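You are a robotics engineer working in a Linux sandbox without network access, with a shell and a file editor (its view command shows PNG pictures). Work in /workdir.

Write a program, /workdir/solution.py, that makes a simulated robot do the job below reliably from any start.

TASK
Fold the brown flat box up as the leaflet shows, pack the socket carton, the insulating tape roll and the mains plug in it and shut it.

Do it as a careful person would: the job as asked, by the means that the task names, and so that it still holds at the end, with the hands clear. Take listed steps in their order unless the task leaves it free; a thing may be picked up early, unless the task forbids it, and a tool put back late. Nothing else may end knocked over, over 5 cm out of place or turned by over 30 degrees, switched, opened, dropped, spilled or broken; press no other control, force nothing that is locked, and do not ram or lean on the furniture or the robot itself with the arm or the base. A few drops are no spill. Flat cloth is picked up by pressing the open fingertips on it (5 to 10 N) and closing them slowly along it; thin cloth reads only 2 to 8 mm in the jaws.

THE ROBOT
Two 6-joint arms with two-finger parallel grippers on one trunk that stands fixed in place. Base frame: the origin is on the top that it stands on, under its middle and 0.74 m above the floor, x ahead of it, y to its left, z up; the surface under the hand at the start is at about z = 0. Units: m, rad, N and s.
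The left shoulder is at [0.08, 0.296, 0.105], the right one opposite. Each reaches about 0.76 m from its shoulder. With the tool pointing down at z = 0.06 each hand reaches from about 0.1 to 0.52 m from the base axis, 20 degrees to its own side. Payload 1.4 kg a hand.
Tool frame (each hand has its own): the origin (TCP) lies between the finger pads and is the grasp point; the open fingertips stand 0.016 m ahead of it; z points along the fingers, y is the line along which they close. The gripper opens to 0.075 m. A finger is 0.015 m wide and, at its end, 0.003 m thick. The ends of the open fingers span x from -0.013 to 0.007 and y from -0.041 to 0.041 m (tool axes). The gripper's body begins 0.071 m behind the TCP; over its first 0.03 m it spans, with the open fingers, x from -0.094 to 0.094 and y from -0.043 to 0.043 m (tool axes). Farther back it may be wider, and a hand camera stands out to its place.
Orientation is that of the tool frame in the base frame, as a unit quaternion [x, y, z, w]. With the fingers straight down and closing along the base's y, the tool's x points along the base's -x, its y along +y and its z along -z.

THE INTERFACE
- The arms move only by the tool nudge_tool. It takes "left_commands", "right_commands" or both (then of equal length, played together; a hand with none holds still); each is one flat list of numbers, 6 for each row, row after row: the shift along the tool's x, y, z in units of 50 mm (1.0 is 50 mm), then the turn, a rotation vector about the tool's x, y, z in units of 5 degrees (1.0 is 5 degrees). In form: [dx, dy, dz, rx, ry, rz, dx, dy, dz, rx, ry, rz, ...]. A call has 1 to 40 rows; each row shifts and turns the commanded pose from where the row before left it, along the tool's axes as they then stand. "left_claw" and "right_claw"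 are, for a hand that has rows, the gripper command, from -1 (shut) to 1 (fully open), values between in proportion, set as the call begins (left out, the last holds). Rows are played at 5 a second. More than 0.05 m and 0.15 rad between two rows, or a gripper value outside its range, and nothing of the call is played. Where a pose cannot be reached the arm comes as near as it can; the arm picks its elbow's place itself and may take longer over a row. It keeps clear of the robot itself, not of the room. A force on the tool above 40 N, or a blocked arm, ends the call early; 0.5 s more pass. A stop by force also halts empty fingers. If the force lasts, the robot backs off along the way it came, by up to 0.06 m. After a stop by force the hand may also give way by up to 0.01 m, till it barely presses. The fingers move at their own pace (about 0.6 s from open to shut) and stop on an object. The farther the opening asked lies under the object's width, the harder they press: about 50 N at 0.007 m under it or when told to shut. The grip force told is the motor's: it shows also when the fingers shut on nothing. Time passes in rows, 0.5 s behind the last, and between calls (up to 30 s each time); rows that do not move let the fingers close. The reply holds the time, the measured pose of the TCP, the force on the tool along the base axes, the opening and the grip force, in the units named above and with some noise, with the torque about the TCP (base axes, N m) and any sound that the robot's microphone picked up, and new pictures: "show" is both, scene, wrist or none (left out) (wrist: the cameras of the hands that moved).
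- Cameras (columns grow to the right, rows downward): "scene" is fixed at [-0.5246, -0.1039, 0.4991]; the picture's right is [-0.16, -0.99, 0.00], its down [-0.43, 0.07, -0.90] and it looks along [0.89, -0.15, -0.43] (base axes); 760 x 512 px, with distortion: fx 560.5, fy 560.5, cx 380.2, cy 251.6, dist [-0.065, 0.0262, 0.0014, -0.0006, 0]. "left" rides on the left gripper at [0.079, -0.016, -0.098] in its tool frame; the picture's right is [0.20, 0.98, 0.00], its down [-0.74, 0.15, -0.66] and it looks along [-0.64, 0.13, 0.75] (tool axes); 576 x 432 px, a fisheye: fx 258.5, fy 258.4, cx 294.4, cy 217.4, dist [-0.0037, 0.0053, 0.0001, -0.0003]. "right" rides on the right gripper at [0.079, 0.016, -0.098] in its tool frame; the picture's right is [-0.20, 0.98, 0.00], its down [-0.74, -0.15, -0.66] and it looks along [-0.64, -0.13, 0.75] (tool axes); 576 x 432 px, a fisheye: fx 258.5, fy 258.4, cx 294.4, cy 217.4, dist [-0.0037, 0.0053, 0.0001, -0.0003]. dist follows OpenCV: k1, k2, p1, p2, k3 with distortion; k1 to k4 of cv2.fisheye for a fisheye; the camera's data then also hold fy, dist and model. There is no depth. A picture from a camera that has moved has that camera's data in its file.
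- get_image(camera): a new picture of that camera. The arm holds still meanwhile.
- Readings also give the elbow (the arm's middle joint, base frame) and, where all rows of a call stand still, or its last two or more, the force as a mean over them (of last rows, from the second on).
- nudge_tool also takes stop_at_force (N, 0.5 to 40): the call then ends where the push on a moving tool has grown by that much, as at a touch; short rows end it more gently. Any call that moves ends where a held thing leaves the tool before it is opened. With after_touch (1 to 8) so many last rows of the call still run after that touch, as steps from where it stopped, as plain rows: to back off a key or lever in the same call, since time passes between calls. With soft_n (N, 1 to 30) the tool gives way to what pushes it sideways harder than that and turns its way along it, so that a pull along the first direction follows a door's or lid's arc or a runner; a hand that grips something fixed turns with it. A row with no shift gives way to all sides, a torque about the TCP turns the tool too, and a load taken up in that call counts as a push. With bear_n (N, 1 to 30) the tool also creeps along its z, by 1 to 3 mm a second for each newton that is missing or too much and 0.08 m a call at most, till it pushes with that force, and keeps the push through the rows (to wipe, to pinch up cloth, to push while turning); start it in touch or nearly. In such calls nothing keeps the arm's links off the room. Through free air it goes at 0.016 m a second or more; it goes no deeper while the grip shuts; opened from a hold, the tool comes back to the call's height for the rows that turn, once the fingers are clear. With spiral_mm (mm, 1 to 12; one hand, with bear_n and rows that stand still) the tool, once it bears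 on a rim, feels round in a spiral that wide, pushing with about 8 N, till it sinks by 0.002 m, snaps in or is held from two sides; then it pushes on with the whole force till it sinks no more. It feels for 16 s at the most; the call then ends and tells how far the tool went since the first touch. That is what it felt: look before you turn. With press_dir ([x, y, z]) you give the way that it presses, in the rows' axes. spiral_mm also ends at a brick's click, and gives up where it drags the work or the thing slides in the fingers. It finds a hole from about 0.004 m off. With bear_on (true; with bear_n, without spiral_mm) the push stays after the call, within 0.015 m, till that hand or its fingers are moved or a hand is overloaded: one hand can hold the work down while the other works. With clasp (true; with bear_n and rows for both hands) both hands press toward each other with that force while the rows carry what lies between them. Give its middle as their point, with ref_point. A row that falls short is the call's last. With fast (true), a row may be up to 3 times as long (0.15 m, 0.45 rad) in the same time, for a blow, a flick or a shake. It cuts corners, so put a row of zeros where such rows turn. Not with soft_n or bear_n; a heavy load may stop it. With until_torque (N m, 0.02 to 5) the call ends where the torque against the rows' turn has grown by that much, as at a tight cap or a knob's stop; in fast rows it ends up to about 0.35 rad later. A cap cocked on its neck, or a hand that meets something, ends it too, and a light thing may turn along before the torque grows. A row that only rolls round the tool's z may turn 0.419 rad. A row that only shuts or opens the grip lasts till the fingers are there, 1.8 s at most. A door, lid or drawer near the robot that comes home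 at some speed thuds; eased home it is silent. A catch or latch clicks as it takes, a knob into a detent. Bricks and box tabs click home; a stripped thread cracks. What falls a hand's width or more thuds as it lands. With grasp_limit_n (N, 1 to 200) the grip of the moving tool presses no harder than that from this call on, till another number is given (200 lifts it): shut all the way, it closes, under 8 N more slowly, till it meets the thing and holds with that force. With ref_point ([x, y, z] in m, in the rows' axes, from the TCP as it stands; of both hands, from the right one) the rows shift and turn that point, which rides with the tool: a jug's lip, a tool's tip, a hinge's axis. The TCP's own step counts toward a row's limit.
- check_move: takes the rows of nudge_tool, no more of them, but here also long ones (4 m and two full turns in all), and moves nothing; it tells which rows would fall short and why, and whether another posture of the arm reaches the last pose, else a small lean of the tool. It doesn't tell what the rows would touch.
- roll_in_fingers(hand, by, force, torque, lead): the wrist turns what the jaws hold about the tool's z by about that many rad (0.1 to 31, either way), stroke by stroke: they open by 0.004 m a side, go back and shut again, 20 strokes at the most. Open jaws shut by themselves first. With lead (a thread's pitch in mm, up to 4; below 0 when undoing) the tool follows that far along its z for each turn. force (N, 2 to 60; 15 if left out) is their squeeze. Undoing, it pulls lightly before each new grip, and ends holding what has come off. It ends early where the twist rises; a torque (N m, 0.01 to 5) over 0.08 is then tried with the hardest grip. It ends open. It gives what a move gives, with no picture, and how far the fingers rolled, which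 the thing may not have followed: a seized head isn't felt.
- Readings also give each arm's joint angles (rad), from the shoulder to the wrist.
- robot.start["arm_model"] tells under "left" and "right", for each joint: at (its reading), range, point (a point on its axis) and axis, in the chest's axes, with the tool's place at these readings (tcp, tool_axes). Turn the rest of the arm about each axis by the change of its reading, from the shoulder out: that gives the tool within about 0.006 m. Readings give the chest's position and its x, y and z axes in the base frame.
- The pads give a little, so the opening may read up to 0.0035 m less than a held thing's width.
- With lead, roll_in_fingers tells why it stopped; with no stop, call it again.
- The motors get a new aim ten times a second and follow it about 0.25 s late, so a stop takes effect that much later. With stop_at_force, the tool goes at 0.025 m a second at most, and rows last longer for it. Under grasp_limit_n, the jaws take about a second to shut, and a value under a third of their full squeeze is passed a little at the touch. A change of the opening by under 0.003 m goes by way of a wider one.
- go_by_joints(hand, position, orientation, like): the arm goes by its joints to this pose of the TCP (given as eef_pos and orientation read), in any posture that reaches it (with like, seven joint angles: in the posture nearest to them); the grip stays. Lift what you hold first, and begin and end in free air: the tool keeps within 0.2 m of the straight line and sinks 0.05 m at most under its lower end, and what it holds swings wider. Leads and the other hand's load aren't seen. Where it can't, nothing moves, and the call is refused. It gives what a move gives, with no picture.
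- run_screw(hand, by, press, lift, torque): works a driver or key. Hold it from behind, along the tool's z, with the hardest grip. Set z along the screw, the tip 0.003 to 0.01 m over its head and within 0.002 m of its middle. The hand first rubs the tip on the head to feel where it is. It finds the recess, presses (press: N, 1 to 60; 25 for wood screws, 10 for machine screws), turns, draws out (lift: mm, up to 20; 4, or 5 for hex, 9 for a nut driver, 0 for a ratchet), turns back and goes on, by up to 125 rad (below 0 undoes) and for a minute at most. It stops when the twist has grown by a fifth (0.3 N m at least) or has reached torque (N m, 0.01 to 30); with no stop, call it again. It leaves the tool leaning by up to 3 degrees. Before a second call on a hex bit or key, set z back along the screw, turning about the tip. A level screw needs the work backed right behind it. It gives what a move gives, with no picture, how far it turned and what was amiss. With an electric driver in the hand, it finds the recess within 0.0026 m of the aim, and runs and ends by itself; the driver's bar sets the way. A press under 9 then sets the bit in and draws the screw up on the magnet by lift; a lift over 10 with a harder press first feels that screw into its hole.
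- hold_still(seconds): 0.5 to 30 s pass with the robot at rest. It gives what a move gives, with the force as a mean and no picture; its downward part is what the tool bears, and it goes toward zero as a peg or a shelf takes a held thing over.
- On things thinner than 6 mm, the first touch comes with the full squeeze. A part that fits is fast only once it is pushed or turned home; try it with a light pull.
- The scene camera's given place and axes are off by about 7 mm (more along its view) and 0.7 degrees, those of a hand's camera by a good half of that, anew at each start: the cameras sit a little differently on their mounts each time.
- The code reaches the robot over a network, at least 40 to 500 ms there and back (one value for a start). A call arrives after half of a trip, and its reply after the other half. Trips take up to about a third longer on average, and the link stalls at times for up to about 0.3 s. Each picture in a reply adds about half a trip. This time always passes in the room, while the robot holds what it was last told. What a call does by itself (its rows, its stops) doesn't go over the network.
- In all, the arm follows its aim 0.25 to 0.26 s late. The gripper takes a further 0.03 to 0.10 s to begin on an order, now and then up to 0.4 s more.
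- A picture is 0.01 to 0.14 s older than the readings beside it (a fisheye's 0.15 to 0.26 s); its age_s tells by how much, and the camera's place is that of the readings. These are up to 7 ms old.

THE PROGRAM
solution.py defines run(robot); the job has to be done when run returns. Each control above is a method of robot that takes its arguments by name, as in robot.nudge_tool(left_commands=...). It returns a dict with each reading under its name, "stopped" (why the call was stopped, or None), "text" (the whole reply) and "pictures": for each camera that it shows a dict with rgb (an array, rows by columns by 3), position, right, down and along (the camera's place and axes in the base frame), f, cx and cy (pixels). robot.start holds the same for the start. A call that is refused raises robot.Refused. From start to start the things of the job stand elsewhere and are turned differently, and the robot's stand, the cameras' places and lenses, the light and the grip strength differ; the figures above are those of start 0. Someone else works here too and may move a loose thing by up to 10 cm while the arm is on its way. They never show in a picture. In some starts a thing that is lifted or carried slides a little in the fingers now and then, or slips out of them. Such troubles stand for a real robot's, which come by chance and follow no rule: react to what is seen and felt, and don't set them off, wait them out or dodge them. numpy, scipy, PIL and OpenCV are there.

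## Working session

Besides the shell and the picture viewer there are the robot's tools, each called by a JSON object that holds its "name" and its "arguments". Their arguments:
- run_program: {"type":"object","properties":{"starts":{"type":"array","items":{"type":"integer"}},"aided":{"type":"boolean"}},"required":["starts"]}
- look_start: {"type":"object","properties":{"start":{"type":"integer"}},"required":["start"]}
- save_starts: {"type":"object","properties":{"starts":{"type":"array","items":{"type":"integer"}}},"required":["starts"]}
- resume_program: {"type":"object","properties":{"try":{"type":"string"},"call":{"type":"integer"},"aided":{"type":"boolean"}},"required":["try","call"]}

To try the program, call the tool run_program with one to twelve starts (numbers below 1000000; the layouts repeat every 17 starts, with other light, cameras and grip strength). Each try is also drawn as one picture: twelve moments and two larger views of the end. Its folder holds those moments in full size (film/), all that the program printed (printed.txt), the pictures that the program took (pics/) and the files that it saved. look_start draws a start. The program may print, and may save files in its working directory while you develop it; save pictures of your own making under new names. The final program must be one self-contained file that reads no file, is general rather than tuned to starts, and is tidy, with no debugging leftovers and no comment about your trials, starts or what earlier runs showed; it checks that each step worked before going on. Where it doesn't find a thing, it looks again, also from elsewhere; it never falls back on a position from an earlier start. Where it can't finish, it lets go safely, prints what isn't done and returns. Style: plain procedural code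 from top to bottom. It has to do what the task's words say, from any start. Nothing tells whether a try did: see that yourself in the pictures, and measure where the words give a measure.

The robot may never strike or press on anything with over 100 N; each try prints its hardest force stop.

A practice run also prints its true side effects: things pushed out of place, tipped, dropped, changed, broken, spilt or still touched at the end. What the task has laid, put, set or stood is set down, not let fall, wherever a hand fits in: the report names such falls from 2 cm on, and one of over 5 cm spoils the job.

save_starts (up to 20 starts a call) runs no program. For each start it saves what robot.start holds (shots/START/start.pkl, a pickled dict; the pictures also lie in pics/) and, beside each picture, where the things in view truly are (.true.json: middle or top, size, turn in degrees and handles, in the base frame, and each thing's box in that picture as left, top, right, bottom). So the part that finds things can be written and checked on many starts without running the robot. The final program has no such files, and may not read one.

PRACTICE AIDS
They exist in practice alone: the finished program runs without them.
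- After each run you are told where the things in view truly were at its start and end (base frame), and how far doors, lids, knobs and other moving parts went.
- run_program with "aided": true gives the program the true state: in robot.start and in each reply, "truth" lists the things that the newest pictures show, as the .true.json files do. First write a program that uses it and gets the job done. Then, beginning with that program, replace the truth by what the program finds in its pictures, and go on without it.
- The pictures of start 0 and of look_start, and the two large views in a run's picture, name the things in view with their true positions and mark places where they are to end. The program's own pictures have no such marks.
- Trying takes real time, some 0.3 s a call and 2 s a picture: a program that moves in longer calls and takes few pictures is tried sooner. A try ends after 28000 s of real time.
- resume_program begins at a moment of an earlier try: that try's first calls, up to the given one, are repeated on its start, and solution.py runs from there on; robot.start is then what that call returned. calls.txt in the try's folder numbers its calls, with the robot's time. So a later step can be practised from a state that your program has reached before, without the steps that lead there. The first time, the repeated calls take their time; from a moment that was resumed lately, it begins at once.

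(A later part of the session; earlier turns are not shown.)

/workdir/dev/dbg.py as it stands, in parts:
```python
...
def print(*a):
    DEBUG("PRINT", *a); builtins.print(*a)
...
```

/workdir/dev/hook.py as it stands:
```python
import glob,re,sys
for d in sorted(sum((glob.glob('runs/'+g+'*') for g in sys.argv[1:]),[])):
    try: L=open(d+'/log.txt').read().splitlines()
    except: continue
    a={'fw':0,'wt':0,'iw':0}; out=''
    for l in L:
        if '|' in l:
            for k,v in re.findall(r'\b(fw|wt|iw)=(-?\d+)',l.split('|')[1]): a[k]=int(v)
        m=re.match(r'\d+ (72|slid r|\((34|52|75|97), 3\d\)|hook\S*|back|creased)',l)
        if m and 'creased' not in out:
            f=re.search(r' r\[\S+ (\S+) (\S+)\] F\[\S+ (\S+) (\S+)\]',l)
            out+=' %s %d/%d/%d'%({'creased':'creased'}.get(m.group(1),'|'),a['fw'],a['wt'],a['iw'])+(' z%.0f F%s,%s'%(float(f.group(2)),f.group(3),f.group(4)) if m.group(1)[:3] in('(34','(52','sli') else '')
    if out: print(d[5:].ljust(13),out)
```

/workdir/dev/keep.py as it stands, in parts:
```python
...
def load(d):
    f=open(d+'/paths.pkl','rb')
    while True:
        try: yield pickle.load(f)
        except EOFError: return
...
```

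```bash
cd /workdir && cat src/70_tray.py; cat fin mk sm nm; cat dev/e3.py dev/dbg.py
```

```text
# ---------------------------------------------------------------- sides and ears
# The box lies with its lid toward the robot, so each end of it faces one arm.

HALF_TURNED_PLACE = (238, -19, 45)
FRONT_PLACE = (280, -38, 0)
HAND_AT = {1: "left", -1: "right"}
EARS = {(1, -1): "right front ear", (1, 1): "right back ear", (-1, -1): "left front ear", (-1, 1): "left back ear"}


def hold_down(hand, point, along, camera_side, force):
    point = np.array(point, float)
    travel({hand: [at_box(hand, point + 70 * Z, along, camera_side)]}, {hand: 0})
    move({hand: [at_box(hand, point + 2 * Z, along, camera_side),
                 at_box(hand, point, along, camera_side, force=-force * Z)]}, 60)


def at_side(end, angle, out, above, force=(0, 0, 0), push=0):
    """The lower fingertip so far out from a side's crease and above its underside."""
    name = END[end] + "side"
    panel = panel_poses({name: angle})[name]
    along = leaning(-end * X, np.interp(angle, [60, 140], [68, 45]))
    return at_box(HAND_AT[end], apply(panel, [end * (91.5 + out), 0, above]), along, Y, 34,
                  force=np.multiply(force, (-end, 1, 1)) + push * panel[:3, 2])


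def bend_side(end):
    """From under a side, swing it well past upright; tell whether the fingertip stayed near its edge."""
    hand, extra = HAND_AT[end], 0
    move({hand: [at_side(end, 0, 37, 5)]}, 60)
    for angle, force in ((30, 1), (55, 3), (80, 4), (110, 4), (148, 7)):
        move({hand: [at_side(end, angle, 35 + extra, -1.5, push=force)]}, 60)
        x, _, z = fingertip(hand, -Z)
        out = np.hypot(end * x - 91.5, z)
        ANG("bend %d out %.1f at %.0f" % (angle, out, heading((end * x - 91.5, z))), hand)
        extra = np.clip(extra + 0.7 * (34 - out), -3, 6)
        if out < 18:
            return False
    return True


def lift_side(end, push):
    """Push on a flat side's edge and lift it by friction; tell whether the robot played all of that."""
    hand = HAND_AT[end]
    way_in = [at_side(end, 0, out, 2.7, (force, 0, -down))
              for out, force, down in ((52, 0, 2.5), (41.5, 2, 2), (45.5, push, 2))]
    way_up = [at_side(end, angle, 45.5, 2, (force, 0, up))
              for angle, force, up in ((10, push, 2), (25, 0.9 * push, 2), (45, 6, 0), (60, 3, 0))]
    way_back = [at_side(end, 45, 45.5, 2), at_side(end, 30, 58, 2), at_side(end, 0, 52, 6)]
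    return move({hand: way_in}, 40) and move({hand: way_up}, 60) and move({hand: way_back}, 60)


def fold_side(end, attempt):
    """Lift a side so that it stays a little up; then get under it, bend it over and let the crease set."""
    hand, name = HAND_AT[end], END[end] + "side"
    travel({hand: [at_side(end, 0, 60, 70)]}, {hand: 34})
    hold_down(OTHER[hand], [-15 * end, 0, 4], leaning(end * X, 25), Y, 24 + attempt)
    move({hand: [at_side(end, 0, 56, 6)]})
    ANG("hold", *HANDS)
    is_up = state["box"][name] > 15 and attempt % 2 == 0
    if (is_up or lift_side(end, 17 + 2 * attempt)) and bend_side(end):
        wait(25)
        move({hand: [at_side(end, angle, 35, -2) for angle in np.linspace(140, 55, 6)]}, 60)
    move({hand: [at_side(end, 35, 65, 0)]}, 60)
    rise(*HANDS)
    state["box"][name] = 84
    look({name: 90})
    return state["box"][name] > 60


def at_ear(end, way, angle, behind, push=0):
    """The fingertips behind an ear; way is -1 for the front ear and 1 for the back ear."""
    panel = panel_poses({EARS[end, way]: angle, END[end] + "side": 90})[EARS[end, way]]
    along = [-end * np.interp(angle, [20, 90, 145], [0.65 - 0.2 * way, 0.45, 0.25]), -way * angle / 400, -1]
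    camera_side = [end, -np.interp(angle, [60, 140], [1, 0]) * (way > 0), 0]
    return at_box(HAND_AT[end], apply(panel, [end * 100, way * 100, -behind]), along, camera_side,
                  force=push * panel[:3, 2])


def fold_ear(end, way):
    """Sweep an ear round well past the right angle to which it springs back."""
    hand, start = HAND_AT[end], at_ear(end, way, 0, 20)
    travel({hand: [shift(65 * Z) @ start]}, {hand: 0})
    hold_down(OTHER[hand], [-30 * end, -92 * way, 4], leaning(end * X, 30), -end * X, 18)
    move({hand: [start] + [at_ear(end, way, angle, 6, 3) for angle in (25, 50, 75, 100, 120, 144)]}, 70)
    wait(8)
    ANG("ear", *HANDS)
    way_back = [at_ear(end, way, angle, 8) for angle in (120, 95, 75)]
    move({hand: way_back + [shift(65 * Z) @ way_back[-1], shift(65 * Z) @ start]})
    rise(OTHER[hand])
    state["box"][EARS[end, way]] = 86


def fold_ears(attempt):
    for ear, name in EARS.items():
        if state["box"][name] < 70:
            fold_ear(*ear)
    look({**dict.fromkeys(EARS.values(), 90), "left side": 12, "right side": 12})
    return all(state["box"][name] >= 70 for name in EARS.values())


def slide_box(hand, grip, goal):
    """Slide the box to a place with a hand that holds it; grip is the hand's pose in the box frame."""
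    change = change_of_place(box_place(), np.array(goal))
    path = [on_table(*box_place() + part * change) @ shift(Z) @ grip for part in np.linspace(0, 1, 7)]
    move({hand: path}, 70)
    catch_up({hand: path[-1]})
    frame = true_pose(hand) @ inv(grip)
    state["box"].update(x=frame[0, 3], y=frame[1, 3], yaw=heading(frame[:3, 0]))


def box_is_at(place):
    return np.all(np.abs(change_of_place(box_place(), np.array(place))) < (15, 20, 7))


def turn_box(attempt):
    """Take the box by an upright side and slide it round till its front faces the right arm."""
    grip = aim([93, -5, 20], leaning(-Y, 25), Y)
    travel({"left": [box_frame() @ shift(55 * Z) @ grip], "right": [rest_pose("right")]}, {"left": 34})
    move({"left": [box_frame() @ grip]})
    if set_jaws("left", 0) > 0.9:
        if state["box"]["yaw"] > 60:
            slide_box("left", grip, HALF_TURNED_PLACE)
        slide_box("left", grip, FRONT_PLACE)
    ANG("slid", "left")
    set_jaws("left", 34)
    rise("left", height=80)
    look()
    return box_is_at(FRONT_PLACE)


# ---------------------------------------------------------------- the front wall
# From here on the front wall faces the right arm and the lid the left arm.

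FRONT = ("front wall", "wall top", "inner wall")
ROLL_PLACE = (290, -125, 16)


def hook():
    return state["box"]["wall top"] + state["box"]["inner wall"]


def at_edge(bend, out, above, force=(0, 0, 0), opening=34):
    """The lower right fingertip so far out from the wall top's crease and above the card's underside."""
    point = apply(panel_poses({"wall top": bend})["inner wall"], [-8, -106.5 - out, above])
    return at_box("right", point, leaning(Y, 68), -X, opening, -Y, force)


def at_inner(angles, force=(0, 0, 0), back=0):
    """The right hand pinching the inner wall from its free edge."""
    panel = box_frame() @ panel_poses(dict(zip(FRONT, angles)))["inner wall"]
    return pressing("right", panel @ aim([-6, -133 - back, 1.5], Y + 0.2 * X, -X), box_frame()[:3, :3] @ force)


def at_floor(y, z, force=0, lean=42, pull=0):
    return at_box("left", [-22, y, z], leaning(-Y, lean), -X, force=(0, pull, -force))


def hold_floor(y, force=22, lean=42):
    move({"left": [at_floor(y, 65, 0, lean), at_floor(y, 6, 0, lean), at_floor(y, 4, force, lean, 0.2 * force)]})


def get_under_edge(push):
    """Lift the flat inner wall's edge by friction, so that it stays a little up, and slip a finger under it."""
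    for _ in range(2):
        move({"right": [at_edge(0, 60, 6)]})
        move({"right": [at_edge(0, 56, 2.7, (0, 0, -2.5)), at_edge(0, 45, 2.7, (0, 2, -2)),
                        at_edge(0, 49.5, 2.7, (0, push - 1, -2))]}, 40)
        ANG("push", *HANDS)
        if (inv(at_edge(0, 49.5, 2.7)) @ true_pose("right"))[2, 3] > 12:
            break
        move({"right": [at_edge(bend, 49.5, 2, force) for bend, force in
                        ((9, (0, push, 2)), (26, (0, push, 2.5)), (50, (0, 10, 0)))]}, 60)
        ANG("lift", "right")
        move({"right": [at_edge(24, 49.5, 2), at_edge(12, 62, 2)]}, 60)
    else:
        move({"right": [at_edge(0, 59, 4), at_edge(0, 45, 2.5), at_edge(0, 30, 3.5)]}, 60)
    move({"right": [at_edge(25, 28, -2)]}, 60)
    ANG("under", "right")


def bend_hook():
    """Bend the three creases one after the other; the side toward which the hand pulls decides which one gives."""
    move({"right": [at_inner((0, 45, 10), (0, 10, 5))] * 3}, 60)
    ANG("pre", "right")
    move({"right": [at_inner((0, *bends), (0, -5, -15)) for bends in ((32, 10), (32, 10), (28, 44))]}, 60)
    ANG("72", *HANDS)
    move({"right": [at_inner((0, 24, 26))]})
    rise("left")
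    slide_box("right", inv(box_frame()) @ at_inner((0, 24, 26)), ROLL_PLACE)
    ANG("slid", "right")
    hold_floor(160)
    for bends, push, down in (((34, 32), 11, 2), ((52, 38), 11, 2), ((75, 38), 10, 4), ((97, 38), 10, 6)):
        move({"right": [at_inner((0, *bends), (0, push, -down))] * 2, "left": [at_floor(160, 4, 22, pull=4 - 0.6 * push)]}, 60)
        ANG(str(bends), "right")
    wait(5)
    move({"right": [at_inner((0, 56, 26))]}, 60)
    ANG("back", "right")
    rise("left")
    hold_floor(30, 26, 50)
    move({"right": [at_inner((wall, 50, 20), (0, 3 * sin(wall), 3 * cos(wall))) for wall in (20, 41)]}, 60)
    ANG("41", *HANDS)
    move({"right": [at_inner((20, 55, 24))]}, 60)
    state["box"].update(zip(FRONT, (18, 55, 24)))


def crease_front(attempt):
    """Pinch the inner wall and bend it over, so that the front wall stays a little up, with a hook at its top."""
    travel({"right": [at_edge(0, 62, 70)], "left": [at_floor(-82, 75, 0, 52)]}, {"right": 34, "left": 0})
    hold_floor(-82, 24 + attempt, 52)
    start = (0, max(hook() - 8, 34), 8)
    if hook() < 28:
        get_under_edge(19 + 2 * attempt)
    else:
        move({"right": [at_inner(start, back=40)]})
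    move({"right": [at_inner(start)] * 3}, 60, {"right": 24})
    if set_jaws("right", 0) > 0.9:
        ANG("pinch", "right")
        bend_hook()
    set_jaws("right", 24)
    move({"right": [true_pose("right") @ shift(-45 * Z)]})
    ANG("creased", *HANDS)
    rise(*HANDS, height=100)
    look(dict.fromkeys(FRONT, 50))
    return hook() > 62


def at_wall(out, opening, angle=90, lean=0, push=0, down=0, x=0):
    """The right hand astride the front wall, its outer fingertip at the wall's outside so far from the crease."""
    point = apply(panel_poses({"front wall": angle})["front wall"], [x, -60 - out, 0])
    return at_box("right", point, leaning(Y, lean), -X, max(opening, 10), -Y, (0, push, -down))


def holds_wall():
    return 6 < read_opening("right") < 11


def outer_fingertip():
    """How far the outer right fingertip is from the front wall's crease, and at which angle."""
    _, y, z = fingertip("right", -Y)
    return np.hypot(y + 60, z), heading((-60 - y, z))


def raise_front():
    """Push the front wall upright with one finger a little under its top; the other comes to stand over the hook."""
    start = max(state["box"]["front wall"] - 16, 7)
    way_in = [at_height(at_wall(84, 68, start, 15), 110), at_wall(52, 68, start, 32) @ shift(-50 * Z)]
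    travel({"right": way_in, "left": [at_floor(14, 100)]}, {"right": 68, "left": 0})
    hold_floor(14, 24, 38)
    for _ in range(4):
        sweep = [at_wall(35, 68, angle, 50, 6, -2) for angle in np.linspace(start + 16, 90, 4)]
        move({"right": [at_wall(52, 68, start, 45), at_wall(39 - start / 10, 68, start, 50)] + sweep}, 60)
        out, angle = outer_fingertip()
        ANG("90 %.0f %.0f" % (out, angle), "right")
        if 30 < out < 39 and angle > 83:
            break
        start = np.clip(angle - 54, 7, 36)
        move({"right": [at_wall(out + 3, 68, angle - 25, 50), at_wall(57, 68, start + 8, 48)]}, 60)
    for opening in (58, 48, 38):
        lag = np.clip(35 - outer_fingertip()[0], -8, 6)
        move({"right": [at_wall(35 + lag, opening, 90, 50, 5, -1)] * 2}, 60, {"right": opening})
    ANG("close", "right")


def roll_front():
    """Roll the inner wall down over the ears with the inner finger and squeeze the double wall flat."""
    move({"right": [at_wall(33, 38, 90, 30, 5, 4), at_wall(27, 38, 90, 16, 5, 13)]}, 60)
    ANG("8", "right")
    move({"right": [at_wall(25, 30, 90, 7, 3, 12), at_wall(17, 30, 90, 0, 1, 6)]}, 40, {"right": 30})
    ANG("0", "right")
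    for down in (8, 15, 22):
        if 7 < true_pose("right")[2, 3] < 43:
            move({"right": [at_wall(8, 30, push=1, down=down)] * 3}, 40)
            ANG("down", "right")
    if true_pose("right")[2, 3] > 30 or read_opening("right") > 37:
        return False
    for opening in (22, 15, 0, 0, 20, 0, 0):
        if not holds_wall():
            move({"right": [at_wall(6, opening, down=opening / 6)] * 4}, 40, {"right": opening})
            ANG("roll" + FINE(), "right")
    return holds_wall()


def stroke_wall(squeeze):
    """Squeeze the tabs over their slots; then let the fingers slip down the double wall, to drag the tabs in."""
    set_jaws("right", 13)
    move({"right": [at_wall(25, 0)]}, 60)
    set_jaws("right", 0)
    ANG("soft" + FINE(), "right")
    move({"right": [at_wall(25, 0, down=24)] * 2}, 60)
    set_jaws("right", 0, grasp_limit_n=squeeze)
    move({"right": [at_wall(17, 0, down=30)] * 3}, 40)
    ANG("milk" + FINE(), "right")
    move({"right": [true_pose("right")]}, 60)
    set_jaws("right", 0, grasp_limit_n=200)


def press_wall():
    """Let go of the double wall and press on the inner edge of its top."""
    above = at_height(shift(2 * box_frame()[:3, 1]) @ true_pose("right"), 58)
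    set_jaws("right", 16)
    rise("right", height=62)
    if set_jaws("right", 2) > 4:
        return
    move({"right": [above]})
    catch_up({"right": above}, 1.5)
    top = at_height(goal_pose("right"), 49)
    move({"right": [pressing("right", top, -force * Z) for force in (0, 6)]}, 40)
    if true_pose("right")[2, 3] > 42:
        move({"right": [pressing("right", top, -force * Z) for force in (15, 28, 28)]}, 40)
    ANG("press" + FINE(), "right")
    rise("right", height=62)


def lock_front(attempt):
    """Roll the front wall over the ears and press it home. Two clicks tell that its tabs are in."""
    if state["box"]["front wall"] < 78:
        state["clicks"] = 0
    raise_front()
    if roll_front():
        for squeeze in (18, 13, 22):
            if state["clicks"] < 2:
                stroke_wall(squeeze)
        if state["clicks"] < 2:
            press_wall()
    locked = state["clicks"] >= 2
    move({"right": [true_pose("right")] * 4}, jaws={"right": 26 if locked else 60})
    rise("right", height=105)
    rise("left", height=100)
    state["box"].update(zip(FRONT, (90, 82, 97) if locked else (60, 70, 50)))
    look(None if locked else dict.fromkeys(FRONT, 60))
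    return locked


#!/usr/bin/env python3
# build the clean solution.py
import glob,re
s=''.join(open(f).read().strip('\n')+'\n\n\n' for f in sorted(glob.glob('/workdir/src/[1-8]*.py')))
s=''.join(l for l in s.splitlines(True) if not re.match(r'\s*(DEBUG|CHECK|ANG|FIT|ITEM|MARK|SNAP)\(',l))
s=s.replace(' as refusal:',':')
s=re.sub(r'\n{4,}','\n\n\n',s).rstrip('\n')+'\n'
assert not re.search(r'\b(DEBUG|CHECK|ANG|FIT|ITEM|MARK|SNAP|TRUE_PLACE|TRUTH)\b',s)
compile(s,'solution.py','exec');open('/workdir/solution.py','w').write(s);print(len(s.splitlines()),'lines')
#!/bin/bash
# usage: ./mk exp_file [mark.pkl ...]
cd /workdir
e=$1; shift
cat src/[1-8]*.py dev/dbg.py > solution.py
if [ -n "$1" ]; then
  echo "BLOB = {}" >> solution.py
  for p in "$@"; do
    n=$(basename $p .pkl); n=${n#m}
    t=$(grep "^MARK .* $n t " $(dirname $p)/log.txt | tail -1 | awk '{print $NF}')
    echo "BLOB[$t] = '$(gzip -c $p | base64 -w0)'" >> solution.py
  done
fi
cat $e >> solution.py
python3 -m py_compile solution.py
#!/bin/bash
# sm NNN : one-line summary per start
for d in /workdir/runs/$1*; do
echo "$(basename $d): $(grep -E '^MARK [a-z_]*\(' $d/log.txt | grep -vE '[( ]0,?\) ' | sed -E 's/^MARK //; s/ t [0-9.]+//' | tr '\n' ' ') | $(grep -E '^PRINT|Error' $d/log.txt | cut -c7-90 | tr '\n' ' ') $(grep '^MARK' $d/log.txt | tail -1 | cut -c6-)"
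done
#!/bin/bash
# near misses
for d in /workdir/runs/$1*; do echo "$(basename $d) drags $(grep -c ^drag $d/log.txt) carries $(grep -c ^carry $d/log.txt) unseen $(grep -c unseen $d/log.txt) tucks $(grep -c ' touch ' $d/log.txt) milk $(grep -c ' milk' $d/log.txt) press $(grep -c ' press ' $d/log.txt) puts $(./sec $(basename $d) pack | grep ' put ' | sed -E 's/.*put ([^]]*]).*/\1/' | tr '\n' ' ')"; grep -E '^   [!?]' $d/log.txt | grep -vE 'click|would fall|right hand\): the held' | cut -c1-150 | head -4; done

import pickle, builtins, time, traceback
np.set_printoptions(precision=1, suppress=True, linewidth=200)
SHORT = {"left side": "Ls", "right side": "Rs", "left front ear": "Lf", "right front ear": "Rf", "left back ear": "Lb", "right back ear": "Rb",
         "front wall": "fw", "wall top": "wt", "inner wall": "iw", "back wall": "bw", "lid": "lid", "left wing": "Lw", "right wing": "Rw", "flap": "fl"}
TNAME = {n: "brown flat box " + {"left wing": "left lid wing", "right wing": "right lid wing", "flap": "lid flap"}.get(n, n) for n in SHORT}
TNAME.update({CARTON: CARTON, TAPE: "insulating tape roll", PLUG: PLUG})
TRUTH = {}
CALLS = [0]
def DEBUG(*a):
    with open("log.txt", "a") as f:
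        builtins.print(*a, file=f)

class Spy:
    def __init__(self, robot):
        self.r = robot; self.start = robot.start; self.Refused = robot.Refused
        self.note(robot.start)
    def note(self, r):
        for t in r.get("truth", []):
            old = TRUTH.get(t["name"])
            if old and not t["name"].startswith("brown flat box ") and "centre" in t and norm(np.subtract(t["centre"], old["centre"])) > 0.02:
                DEBUG("   ~", CALLS[0], t["name"], old["centre"], "->", t["centre"], t.get("tilt") or "")
            if old and "leaflet" in t["name"] and norm(np.subtract(t["centre"], old["centre"])) > 0.0012:
                DEBUG("   L", CALLS[0], "since", old["call"], old["centre"], "->", t["centre"], t.get("yaw"), r.get("left_eef_pos"), r.get("right_eef_pos"), [f.name for f in traceback.extract_stack()[-9:-3]])
            TRUTH[t["name"]] = dict(t, call=CALLS[0])
    def __getattr__(self, name):
        def call(**kw):
            CALLS[0] += 1
            r = getattr(self.r, name)(**kw)
            self.note(r)
            odd = [(k, v) for k, v in r.items() if not k.startswith(("left_", "right_", "chest", "time", "text", "pictures", "truth", "left joints", "right joints", "stops so")) and v]
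            big = [(h, r[h + "_ft_force"]) for h in HANDS if norm(r.get(h + "_ft_force", 0)) > 29]
            if big: DEBUG("   F", CALLS[0], "%.0f" % norm(big[0][1]), big, [f.name for f in traceback.extract_stack()[-7:-4]])
            if odd: DEBUG("   !", CALLS[0], str(odd)[:260])
            return r
        return call

def light(v): return {k: x for k, x in v.items() if not (isinstance(x, np.ndarray) and x.size > 100)}
_make_view = make_view
def make_view(name, picture):
    v = _make_view(name, picture)
    with open("views.pkl", "ab") as f:
        pickle.dump(dict(light(v), call=CALLS[0], truth=dict(TRUTH), box=dict(state.get("box", {})), gauge=state.get("gauge", np.eye(4))), f)
    return v

def TRUE_PLACE(name="brown flat box"):
    if name not in TRUTH: return np.zeros(3)
    b = TRUTH[name]
    F = state.get("gauge", np.eye(4)) @ on_table(1000 * b["centre"][0], 1000 * b["centre"][1], b.get("yaw", 0))
    return np.r_[F[:2, 3], heading(F[:3, 0])]
_survey = survey
def survey():
    views = _survey()
    if TRUTH:
        state["gauge"] = np.eye(4); DEBUG("gauge", change_of_place(TRUE_PLACE(), box_place()))
        state["gauge"] = box_frame() @ inv(on_table(*TRUE_PLACE()))
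    return views
def ITEM(name, score):
    DEBUG("  item", CALLS[0], name, state["items"][name], "%.2f" % score, *(["err", change_of_place(TRUE_PLACE(TNAME[name]), state["items"][name])] if TRUTH else []))
def NOW(n):
    return TRUTH[TNAME[n]]["now"] if TNAME[n] in TRUTH else 0
def ANG(tag="", *hands):
    s = ""
    for h in hands:
        B = box_frame()
        s += " %s[%.0f %.0f %.1f] F[%.0f %.0f %.0f] o%.1f" % (h[0], *(inv(B) @ true_pose(h))[:3, 3], *(B[:3, :3].T @ state["reply"][h + "_ft_force"]), read_opening(h))
    last = state.setdefault("last", {})
    new = [n for n in SHORT if abs(NOW(n) - last.get(n, 0)) > 1.5]
    off = change_of_place(box_place(), TRUE_PLACE()) if TRUTH else np.zeros(3)
    tilt = TRUTH.get("brown flat box", {}).get("tilt")
    DEBUG(CALLS[0], tag + s, "|", " ".join("%s=%.0f%s" % (SHORT[n], NOW(n), "" if TRUTH[TNAME[n]]["call"] == CALLS[0] else "?") for n in new), "off %s" % off.round() if np.abs(off).max() > 2.5 else "", "tilt %s" % tilt if tilt else "")
    for n in new: last[n] = NOW(n)
def FINE():
    a = [NOW(n) for n in FRONT]
    tab = apply(panel_poses(dict(zip(FRONT, a)))["inner wall"], [0, -159.3, 1.5])
    return " g%.0f <%.1f %.1f %.1f tab %.1f %.1f>" % (state["reply"]["right_grasp_force"], *a, *tab[1:])
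def FIT(names):
    DEBUG(CALLS[0], "fit", box_place(), *(["err", change_of_place(TRUE_PLACE(), box_place())] if TRUTH else []), " ".join("%s=%.0f" % (SHORT[n], state["box"][n]) + ("(%.0f)" % NOW(n) if TRUTH else "") for n in names if n in SHORT))
def MARK(name):
    st = {k: v for k, v in state.items() if k not in ("robot", "reply")}
    st["sightings"] = [(light(s[0]), *s[1:]) for s in st["sightings"]]
    with open("m%d.pkl" % CALLS[0], "wb") as f:
        pickle.dump((st, TRUTH, CALLS[0]), f)
    DEBUG("MARK", name, CALLS[0], "t", state["reply"].get("time"))
def RESUME(robot):
    import base64, gzip
    st, tr, n = pickle.loads(gzip.decompress(base64.b64decode(BLOB[min(BLOB, key=lambda t: abs(t - robot.start.get("time", 0)))])))
    TRUTH.update(tr); CALLS[0] = n
    state.update(st); state["robot"] = Spy(robot); state["reply"] = robot.start; state["last"] = {}
    if "left_eef_pos" not in robot.start: wait(0.5)
def SNAP(*names):
    return [take_view(n) for n in names or CAMERAS]

from scipy.spatial import ConvexHull
def pieces(hand, o):
    out = []
    for s in (1, -1):
        L = [(0, -6, 2.9), (-25, -25, 6), (-52, -50, 16), (-75, -60, 24)]
        for a, b in zip(L, L[1:]):
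            out.append([(x, s * (o / 2 + y), z) for z, x0, t in (a, b) for x in (x0, 7) for y in (0, t)])
    out.append([(x, y, z) for x in (-95, 7) for y in (-43, 43) for z in (-72, -105)])
    out.append([(-44 + 30 * cos(a), 30 * sin(a), z) for a in range(0, 360, 45) for z in (-105, -215)])
    out.append([(84 + x, -16 * SIGN[hand] + y, -120 + z) for x in (-14, 14) for y in (-14, 14) for z in (-14, 14)])
    return [np.array(p, float) for p in out]
def cloud(ps):
    return np.concatenate([(p[:, None] * t + p[None] * (1 - t)).reshape(-1, 3) for p in ps for t in (0.25, 0.5)])
def CHECK(hand, pose, opening=0):
    if not reachable(hand, pose): DEBUG("   ?", hand, (inv(box_frame()) @ pose)[:3, 3].round(), "unreachable", " ".join("%.2f" % q for q in inverse(hand, pose)[0]))


def print(*a):
    DEBUG("PRINT", *a); builtins.print(*a)
_begin, _run, _do_step = begin, run, do_step
def begin(robot):
    RESUME(robot) if "BLOB" in globals() else _begin(Spy(robot))
def do_step(step, arguments):
    index = [s[1:] for s in STEPS].index((step, *arguments))
    if index < state.get("step", 0) or index > globals().get("LAST", 99): return True
    state["step"] = index
    def logged(*a):
        MARK(step.__name__ + str(a))
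        if a[-1] >= globals().get("TRIES", 9): raise EOFError
        return step(*a)
    return _do_step(logged, arguments)
def run(robot):
    try:
        _run(robot)
        MARK("end")
    except EOFError: pass
    except Exception:
        DEBUG(traceback.format_exc()[-700:])
_play = play
def play(paths, jaws=None, **options):
    with open("paths.pkl", "ab") as f:
        pickle.dump((state.get("step"), CALLS[0], paths, {h: max(read_opening(h), (jaws or {}).get(h, 0)) for h in paths}, dict(state["box"])), f)
    return _play(paths, jaws, **options)
```

```bash
cd /workdir && grep -nE '^MARK|^carry|^   !|held|^   L' runs/111_start119/log.txt | cut -c1-220 | head -70; python3 dev/hook.py 111; cat runs/111*/log.txt | grep '^   F' | awk '{print $3, $(NF-2), $(NF-1), $NF}' | sort -rn | head -30
```

```text
1:MARK prepare(0,) 0 t 0.0
12:carry mains plug right [ 589.3 -362.6    6.8] [ 0.4 -0.2 -0.9] 36 off [-1.9  1.3 -1. ]
14:  held 35.3 sag 0.8203070230837497
20:carry socket carton left [  48.5 -102.     4. ] [ 0.  0. -1.] 56 off [-0.9 -0.4  3.5]
22:  held 55.4 sag 0.0
28:carry mains plug left [217.    1.5   4. ] [ 0.  0. -1.] 36 off [0.6 0.1 3.1]
30:  held 35.0 sag 1.1827775202347937
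32:   ! 84 [('stopped', 'stopped in row 8 (left hand): the arm was blocked; the commanded pose is now the measured one'), ('stopped in row 8 (left hand)', 'the arm was blocked; the commanded pose is now the measured one'
37:carry mains plug left [219.   3.   4.] [ 0.  0. -1.] 36 off [ 0.9 -1.9  1.9]
39:  held 35.4 sag 1.5117270885358778
45:   ! 113 [('left hand would fall short', 'row 4, 5, 6, 7, 8, 9, 10, 11, 12, 13, 14, 15, 16, 17, 18, 19, 20, 21, 22, 23, 24, 25 (row 4: the arm would meet the other arm; short by 0.089 m and 0.122 rad; another posture 
46:   ! 114 [('right hand would fall short', "row 36 (row 36: the arm would meet the robot's body; short by 0.007 m and 0.0 rad; no clear posture reaches the last pose from here; it does with the tool turned by [-0.262, 
70:MARK fold_side(1, 0) 200 t 403.9
78:MARK fold_side(-1, 0) 222 t 480.6
86:MARK fold_ears(0,) 244 t 551.5
92:MARK turn_box(0,) 276 t 670.1
96:MARK crease_front(0,) 289 t 698.9
117:MARK lock_front(0,) 327 t 794.6
128:   ! 346 [('heard', 'click, click')]
131:MARK raise_lid(0,) 356 t 858.5
138:MARK fold_tab('right wing', 0) 372 t 894.4
145:MARK fold_tab('left wing', 0) 387 t 957.7
152:MARK fold_tab('flap', 0) 403 t 1023.4
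158:MARK pack(0,) 419 t 1086.3
163:carry socket carton left [238.5 339.5   4. ] [ 0.  0. -1.] 34 off [ 1.4 -1.4 -2.5]
165:  held 33.4 sag 6.141751246544622
173:carry tape roll right [ 518.9 -598.     7.9] [ 0.6  0.  -0.8] 57 off [ 2.5 -0.2 -0.1]
175:   L 460 since 61 [0.613, -0.128, 0.133] -> [0.629, -0.129, 0.133] -55.0 [0.3012, 0.312, 0.1348] [0.3526, -0.1551, 0.0795] ['pack', 'carry', 'set_down', 'move', 'play', 'play']
176:  held 55.599999999999994 sag 4.569861229704763
185:   ! 478 [('stopped', 'stopped in row 6 (left hand): the arm was blocked; the commanded pose is now the measured one'), ('stopped in row 6 (left hand)', 'the arm was blocked; the commanded pose is now the measured on
186:carry mains plug left [341.2 328.8   5.5] [ 0.1 -0.1 -1. ] 36 off [ 23.3 -12.   39.8]
192:   ! 498 [('stopped', 'stopped in row 5 (left hand): the arm was blocked (forearm on something outside); the commanded pose is now the measured one'), ('hardest press of base, trunk or arm so far', '34 N'), ('stopped
193:carry mains plug left [341. 331.   4.] [ 0.  0. -1.] 60 off [ -9.4 -20.7  81.2]
194:   ! 499 [('hardest press of base, trunk or arm so far', '34 N')]
195:   ! 500 [('hardest press of base, trunk or arm so far', '34 N')]
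196:   ! 501 [('hardest press of base, trunk or arm so far', '34 N')]
198:   ! 503 [('hardest press of base, trunk or arm so far', '34 N')]
199:   ! 504 [('hardest press of base, trunk or arm so far', '34 N')]
200:   ! 505 [('hardest press of base, trunk or arm so far', '34 N')]
201:   ! 506 [('hardest press of base, trunk or arm so far', '34 N')]
202:   ! 507 [('hardest press of base, trunk or arm so far', '34 N')]
203:   ! 508 [('hardest press of base, trunk or arm so far', '34 N')]
207:   ! 514 [('hardest press of base, trunk or arm so far', '34 N')]
208:   ! 516 [('hardest press of base, trunk or arm so far', '34 N')]
210:   ! 518 [('stopped', 'stopped in row 4 (left hand): the arm was blocked (forearm on something outside); the commanded pose is now the measured one'), ('hardest press of base, trunk or arm so far', '34 N'), ('stopped
211:carry mains plug left [341.5 331.    4. ] [ 0.  0. -1.] 60 off [-15.  -21.   84.3]
212:   ! 519 [('hardest press of base, trunk or arm so far', '34 N')]
213:   ! 520 [('hardest press of base, trunk or arm so far', '34 N')]
214:   ! 521 [('hardest press of base, trunk or arm so far', '34 N')]
216:   ! 523 [('hardest press of base, trunk or arm so far', '34 N')]
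217:   ! 524 [('hardest press of base, trunk or arm so far', '34 N')]
218:   ! 525 [('hardest press of base, trunk or arm so far', '34 N')]
219:   ! 526 [('hardest press of base, trunk or arm so far', '34 N')]
220:   ! 527 [('hardest press of base, trunk or arm so far', '34 N')]
221:   ! 528 [('hardest press of base, trunk or arm so far', '34 N')]
225:   ! 534 [('hardest press of base, trunk or arm so far', '34 N')]
226:   ! 536 [('hardest press of base, trunk or arm so far', '34 N')]
228:   ! 538 [('stopped', 'stopped in row 4 (left hand): the arm was blocked; the commanded pose is now the measured one'), ('hardest press of base, trunk or arm so far', '34 N'), ('stopped in row 4 (left hand)', 'the ar
229:carry mains plug left [341.7 328.3   5.5] [ 0.1 -0.1 -1. ] 36 off [ 14.9 -11.3  62.4]
230:   ! 539 [('hardest press of base, trunk or arm so far', '34 N')]
231:   ! 540 [('hardest press of base, trunk or arm so far', '34 N')]
232:   ! 541 [('hardest press of base, trunk or arm so far', '34 N')]
234:   ! 543 [('hardest press of base, trunk or arm so far', '34 N')]
235:   ! 544 [('hardest press of base, trunk or arm so far', '34 N')]
236:   ! 545 [('hardest press of base, trunk or arm so far', '34 N')]
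237:   ! 546 [('hardest press of base, trunk or arm so far', '34 N')]
238:   ! 547 [('hardest press of base, trunk or arm so far', '34 N')]
239:   ! 548 [('hardest press of base, trunk or arm so far', '34 N')]
243:   ! 554 [('hardest press of base, trunk or arm so far', '34 N')]
244:   ! 556 [('hardest press of base, trunk or arm so far', '34 N')]
111_start114   | 0/27/43 | 0/24/24 z24 F1,0 | 0/33/32 z27 F-11,4 | 0/50/39 z30 F-10,5 | 0/74/39 | 0/99/34 | 0/61/21 creased 14/59/19
111_start115   | 0/29/42 | 0/24/24 z22 F1,-0 | 0/34/32 z26 F-12,7 | 0/52/37 z29 F-10,3 | 0/78/35 | 0/104/31 | 0/63/20 creased 14/61/18
111_start116   | 0/31/39 | 0/25/22 z22 F1,0 | 0/36/29 z26 F-14,5 | 0/55/34 z28 F-10,3 | 0/80/32 | 0/106/28 | 0/64/18 creased 14/61/16
111_start117   | 0/34/37 | 2/27/20 z24 F1,1 | 0/39/27 z27 F-11,4 | 2/57/31 z31 F-9,4 | 2/84/28 | 0/108/26 | 0/66/17 creased 16/64/16
111_start118   | 0/30/40 | 0/25/23 z23 F2,1 | 0/35/30 z27 F-11,5 | 0/53/37 z30 F-9,4 | 0/76/37 | 0/103/32 | 0/63/19 creased 14/60/18
111_start119   | 0/31/39 | 0/25/22 z21 F3,1 | 0/36/29 z24 F-10,6 | 0/54/35 z27 F-10,5 | 0/80/32 | 0/106/29 | 0/63/19 creased 15/62/17
111_start120   | 0/30/40 | 2/24/23 z23 F2,0 | 0/35/31 z26 F-12,6 | 0/52/37 z29 F-11,5 | 0/78/34 | 0/104/30 | 0/63/19 creased 14/60/18
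111_start121   | 0/29/41 | 0/24/24 z22 F2,1 | 0/34/31 z25 F-8,3 | 0/52/37 z28 F-11,4 | 0/77/35 | 0/104/31 | 0/62/20 creased 13/62/18
35 ['bend_hook', 'hold_floor', 'move']
33 ['pack', 'take_box', 'move']
33 ['bend_hook', 'hold_floor', 'move']
33 ['bend_hook', 'hold_floor', 'move']
31 ['bend_hook', 'hold_floor', 'move']
31 ['bend_hook', 'hold_floor', 'move']
31 ['bend_hook', 'hold_floor', 'move']
30 ['raise_front', 'hold_floor', 'move']
30 ['raise_front', 'hold_floor', 'move']
30 ['lock_front', 'raise_front', 'move']
30 ['carry', 'set_down', 'move']
30 ['bend_hook', 'hold_floor', 'move']
30 ['bend_hook', 'hold_floor', 'move']
30 ['bend_hook', 'hold_floor', 'move']
29 ['raise_front', 'hold_floor', 'move']
29 ['lock_front', 'roll_front', 'move']
29 ['lock_front', 'raise_front', 'move']
29 ['lock_front', 'raise_front', 'move']
29 ['lock_front', 'raise_front', 'move']
29 ['lock_front', 'raise_front', 'move']
29 ['lock_front', 'raise_front', 'move']
29 ['crease_front', 'bend_hook', 'move']
```

```bash
cd /workdir && cat dev/keep.py; cat dev/plans2.py | head -60; python3 - <<'E'
import json,glob
for s in range(17):
    fs=glob.glob(f'/workdir/shots/{s}/pics/*.true.json')+glob.glob(f'/workdir/shots/{s}/*.true.json')
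    T={}
    for f in fs:
        d=json.load(open(f))
        d=d if isinstance(d,list) else d.get('things',d.get('truth',[]))
        for t in d:
            if not t['name'].startswith('brown flat box '): T[t['name']]=t
    print(s,' | '.join('%s %s'%(n[-12:],[round(1000*x) for x in t.get('centre',t.get('top',[0,0]))[:2]]) for n,t in sorted(T.items())))
E
```

```text
import sys,pickle,numpy as np,cv2,glob
sys.path.insert(0,'/workdir')
src=''.join(open(f).read() for f in sorted(glob.glob('/workdir/src/[1-8]*.py')))+open('/workdir/dev/dbg.py').read()
exec(src)
def load(d):
    f=open(d+'/paths.pkl','rb')
    while True:
        try: yield pickle.load(f)
        except EOFError: return
im=np.full((620,1300,3),255,np.uint8)
px=lambda p:np.c_[650-p[:,1],560-p[:,0]].astype(np.int32)
cols={1:(255,150,150),2:(255,150,150),3:(150,220,150),4:(150,150,255),5:(0,0,255),6:(0,160,255),7:(200,0,200),8:(200,200,0),9:(100,100,0),10:(0,120,0),12:(0,0,0)}
for d in sys.argv[1:]:
  for step,call,paths,op,box in load(d):
    if step in (None,0): continue
    F=on_table(box['x'],box['y'],box['yaw'])
    for pose,ring in zip(list(panel_poses(box).values())[1:],RINGS[:,1]):
        p=apply(F@pose,ring); p=p[p[:,2]<30]
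        if len(p)>2: cv2.polylines(im,[px(p)],True,(170,190,210))
    if step==11: continue
    for h,path in paths.items():
        for pose in path:
            for piece in pieces(h,op[h]):
                p=apply(pose,np.concatenate([piece,cloud([piece])])); p=p[p[:,2]<33]
                if len(p)>2: cv2.polylines(im,[cv2.convexHull(px(p))],True,cols[step])
for x,y,*_ in PARKING: cv2.circle(im,(650-y,560-x),32,(0,0,0))
for y in range(-600,601,100): cv2.putText(im,str(y),(640-y,610),0,.4,(0,0,0)); cv2.line(im,(650-y,0),(650-y,590),(220,220,220))
for x in range(0,560,100): cv2.putText(im,str(x),(0,560-x),0,.4,(0,0,0)); cv2.line(im,(30,560-x),(1300,560-x),(220,220,220))
cv2.imwrite('/workdir/v/a.png',im)
exec(open('/workdir/dev/lib.py').read())
ims=[]
for i in (0,2,3,4,8,9,11,12,13,14,16,10):
    st=pickle.load(open(f'shots/{i}/start.pkl','rb'));state['reply']=st
    v=make_view('scene',st['pictures']['scene'])
    c=np.array([-500,-1200]);cell=6
    p=plan_view(v,c,(1600,2400),cell,-740).astype(np.uint8).copy()
    p2=plan_view(make_view('left',st['pictures']['left']),c,(1600,2400),cell,-740).astype(np.uint8)
    p[p.sum(2)==0]=p2[p.sum(2)==0]
    for y in (-900,-600,-300,300,600,900): p[::4,int((y-c[1])/cell)]=(255,0,0)
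    p[int(-c[0]/cell),::4]=(255,0,0)
    p=p[::-1,::-1].copy();cv2.putText(p,str(i),(5,20),0,0.7,(255,255,255),2)
    ims.append(p)
sheet(ims,4,w=400)
0 own flat box [294, -321] | ng tape roll [526, -588] | mains plug [586, -346] | ocket carton [55, -102]
1 own flat box [314, -151] | ng tape roll [269, 59] | mains plug [172, 90] | ocket carton [248, -394]
2 own flat box [275, -38] | ng tape roll [90, 140] | mains plug [232, 222] | ocket carton [197, -431]
3 own flat box [225, 318] | ng tape roll [105, 489] | mains plug [-12, 482] | ocket carton [234, 68]
4 own flat box [195, -51] | ng tape roll [355, 204] | mains plug [140, 195] | ocket carton [341, -213]
5 own flat box [339, -148] | ng tape roll [279, 65] | mains plug [196, 65] | ocket carton [392, -334]
6 own flat box [250, -32] | ng tape roll [304, 182] | mains plug [171, 202] | ocket carton [262, -412]
7 own flat box [168, -98] | ng tape roll [193, 96] | mains plug [187, 220] | ocket carton [299, -312]
8 own flat box [198, -221] | ng tape roll [130, 139] | mains plug [203, -16]
9 own flat box [188, 106] | ng tape roll [214, 384] | mains plug [295, 343] | ocket carton [336, -192]
10 own flat box [280, -146] | ng tape roll [329, 203] | mains plug [335, 109] | ocket carton [315, -390]
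11 own flat box [273, 204] | ng tape roll [148, 473] | mains plug [256, 397] | ocket carton [267, -154]
12 own flat box [181, -52] | ng tape roll [275, 140] | mains plug [126, 223] | ocket carton [279, -362]
13 own flat box [319, -140] | ng tape roll [301, 176] | mains plug [132, 37] | ocket carton [152, -427]
14 own flat box [207, -60] | ng tape roll [224, 177] | mains plug [88, 125] | ocket carton [289, -295]
15 own flat box [337, -258] | ng tape roll [397, -28] | mains plug [136, 79] | ocket carton [132, -431]
16 own flat box [221, 243] | ng tape roll [204, 557] | mains plug [46, 576] | ocket carton [254, 11]
```

```bash
cd /workdir && python3 dev/keep.py runs/111_start114 runs/111_start117 && grep -n "blocked" runs/111_start119/log.txt | head -3 | cut -c1-400; sed -n 1,70p runs/111_start119/log.txt | cut -c1-200; grep -l "blocked" runs/0[89]*/log.txt runs/1*/log.txt
```

```text
32:   ! 84 [('stopped', 'stopped in row 8 (left hand): the arm was blocked; the commanded pose is now the measured one'), ('stopped in row 8 (left hand)', 'the arm was blocked; the commanded pose is now the measured one')]
185:   ! 478 [('stopped', 'stopped in row 6 (left hand): the arm was blocked; the commanded pose is now the measured one'), ('stopped in row 6 (left hand)', 'the arm was blocked; the commanded pose is now the measured one')]
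192:   ! 498 [('stopped', 'stopped in row 5 (left hand): the arm was blocked (forearm on something outside); the commanded pose is now the measured one'), ('hardest press of base, trunk or arm so far', '34 N'), ('stopped in row 5 (left hand)', 'the arm was blocked (forearm
MARK prepare(0,) 0 t 0.0
blank [ 295. -290. -138.] 0.88 [ 294. -321. -137.]
blank [ 295. -290. -138.] 0.88 [ 294. -321. -137.]
survey 18 views llllllrrrrrrrrrslr
calib [ 2.8  0.8  1.9  1.3  2.2  1.1  3.5  3.8  2.1 28.5  1.6  2.1  2.2  1.4  2.4  1.   2.5  2.2] [[ 285.3 -324.2 -137.6]]
calib [2.9 0.8 1.9 1.3 2.2 1.1 3.1 2.8 2.2 1.8 1.8 1.8 0.8 1.3 1.1 2.5 2. ] [[ 284.2 -324.6 -137.7]]
gauge [-9.8 -3.6 -0.7]
  item 46 socket carton [  47.5 -104.   -70. ] 0.76 err [ -0.3  -1.2 179.7]
  item 47 tape roll [ 512.5 -594.5   41. ] 0.61 err [ -0.5  -0.2 -48.3]
  item 48 mains plug [ 583.  -357.5  -19. ] 0.98 err [   7.2   -4.5 -171.3]
  item 52 mains plug [ 588. -362.  153.] 0.85 err [12.2 -9.   0.7]
carry mains plug right [ 589.3 -362.6    6.8] [ 0.4 -0.2 -0.9] 36 off [-1.9  1.3 -1. ]
   ~ 55 mains plug [0.585, -0.348, 0.011] -> [0.347, -0.092, 0.048] 2
  held 35.3 sag 0.8203070230837497
   ~ 56 mains plug [0.347, -0.092, 0.048] -> [0.216, 0.003, 0.047] 1
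   ~ 57 mains plug [0.216, 0.003, 0.047] -> [0.216, 0.003, 0.011] 1
57 put r[-173 -283 5.1] F[-6 -4 1] o35.3 |   
  item 61 mains plug [221.    0.5 178. ] 0.89 err [11.  -0.8 -1.3]
  item 66 socket carton [  48.5 -102.   -70. ] 0.74 err [  0.7   0.8 179.7]
carry socket carton left [  48.5 -102.     4. ] [ 0.  0. -1.] 56 off [-0.9 -0.4  3.5]
   ~ 69 socket carton [0.055, -0.101, 0.013] -> [0.297, 0.188, 0.05] 
  held 55.4 sag 0.0
   ~ 70 socket carton [0.297, 0.188, 0.05] -> [0.242, 0.34, 0.048] 
   ~ 71 socket carton [0.242, 0.34, 0.048] -> [0.24, 0.34, 0.013] 
71 put l[-412 -521 5.8] F[3 -0 3] o55.4 |   
  item 75 socket carton [238.5 338.5 -40. ] 0.77 err [  0.6   1.5 179.7]
  item 80 mains plug [217.    1.5 179. ] 0.92 err [ 7.   0.2 -0.3]
carry mains plug left [217.    1.5   4. ] [ 0.  0. -1.] 36 off [0.6 0.1 3.1]
   ~ 83 mains plug [0.216, 0.004, 0.01] -> [0.306, 0.175, 0.044] 
  held 35.0 sag 1.1827775202347937
   ~ 84 mains plug [0.306, 0.175, 0.044] -> [0.318, 0.33, 0.047] 
   ! 84 [('stopped', 'stopped in row 8 (left hand): the arm was blocked; the commanded pose is now the measured one'), ('stopped in row 8 (left hand)', 'the arm was blocked; the commanded pose is now 
   ~ 85 mains plug [0.318, 0.33, 0.047] -> [0.219, 0.003, 0.048] 
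   ~ 88 mains plug [0.218, 0.003, 0.048] -> [0.216, 0.005, 0.013] 
  item 92 mains plug [220.    3.5 180. ] 0.90 err [8.  1.2 0.7]
  item 99 mains plug [219.   3. 179.] 0.91 err [ 7.   0.7 -0.3]
carry mains plug left [219.   3.   4.] [ 0.  0. -1.] 36 off [ 0.9 -1.9  1.9]
   ~ 102 mains plug [0.217, 0.005, 0.01] -> [0.307, 0.176, 0.044] 
  held 35.4 sag 1.5117270885358778
   ~ 103 mains plug [0.307, 0.176, 0.044] -> [0.316, 0.334, 0.047] 
   ~ 106 mains plug [0.316, 0.337, 0.048] -> [0.339, 0.337, 0.032] 6
106 put l[-485 -445 24.6] F[16 5 7] o35.4 |   
   ~ 107 mains plug [0.339, 0.337, 0.032] -> [0.338, 0.335, 0.01] 
  item 110 mains plug [342. 328. 135.] 0.82 err [ 6.1 -2.9  0.7]
   ! 113 [('left hand would fall short', 'row 4, 5, 6, 7, 8, 9, 10, 11, 12, 13, 14, 15, 16, 17, 18, 19, 20, 21, 22, 23, 24, 25 (row 4: the arm would meet the other arm; short by 0.089 m and 0.122 rad;
   ! 114 [('right hand would fall short', "row 36 (row 36: the arm would meet the robot's body; short by 0.007 m and 0.0 rad; no clear posture reaches the last pose from here; it does with the tool tu
   ~ 117 brown flat box [0.294, -0.321, 0.002] -> [0.291, -0.201, 0.002] 
drag [-14.2 134.9 -55. ] 6
blank [ 285. -205.  177.] 0.95 [ 282.6 -204.6  178.3]
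   ~ 126 brown flat box [0.291, -0.201, 0.002] -> [0.276, -0.089, 0.002] 
drag [-22.1 129.6 -55. ] 11.0
blank [270. -90. 138.] 0.94 [268.9 -92.4 136.3]
   ~ 135 brown flat box [0.276, -0.089, 0.002] -> [0.248, 0.0, 0.002] 
drag [-22.9 103.1 -55. ] 16.0
blank [240.  -5.  96.] 0.89 [240.9  -3.   97.3]
   ~ 144 brown flat box [0.247, 0.0, 0.002] -> [0.27, 0.016, 0.002] 
drag [ 25.2  12.6 -15.1] 19.62004484843317
blank [265.  15.  90.] 0.93 [264.1  12.7  88.3]
   ~ 153 brown flat box [0.27, 0.016, 0.002] -> [0.254, -0.005, 0.002] 
drag [-27.1 -27.1   0. ] 14.62004484843317
blank [250. -10.  90.] 0.91 [246.9  -8.1  90.3]
blank [250. -10.  90.] 0.91 [246.9  -8.1  90.3]
blank [250.  -5.  90.] 0.9 [246.9  -8.1  90.3]
survey 19 views llllllrrrrrrrrslrllllllllrrrrrrrrslr
calib [3.1 1.3 2.  1.7 2.1 1.3 3.4 3.2 2.5 2.1 2.5 3.8 1.5 2.5 1.2 2.8 1.6 1.8 1.9 1.3 1.5 2.2 2.3 1.2 2.  3.1 1.5 1.8 1.8 2.4 3.1 2.9 1.7 1.4 1.8 1.7] [[ 284.  -324.2 -137.7]
 [ 249.5   -7.5   89.8]]
calib [3.1 1.3 2.  1.7 2.1 1.3 3.4 3.2 2.5 2.1 2.5 3.8 1.5 2.5 1.2 2.8 1.6 1.8 1.9 1.3 1.5 2.2 2.3 1.2 2.  3.1 1.5 1.8 1.8 2.4 3.1 2.9 1.7 1.4 1.8 1.7] [[ 284.  -324.2 -137.7]
 [ 249.5   -7.5   89.8]]
gauge [-3.5 -2.5 -1.2]
MARK fold_side(1, 0) 200 t 403.9
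runs/083_start0/log.txt
runs/083_start12/log.txt
runs/090_start0/log.txt
runs/111_start119/log.txt
```

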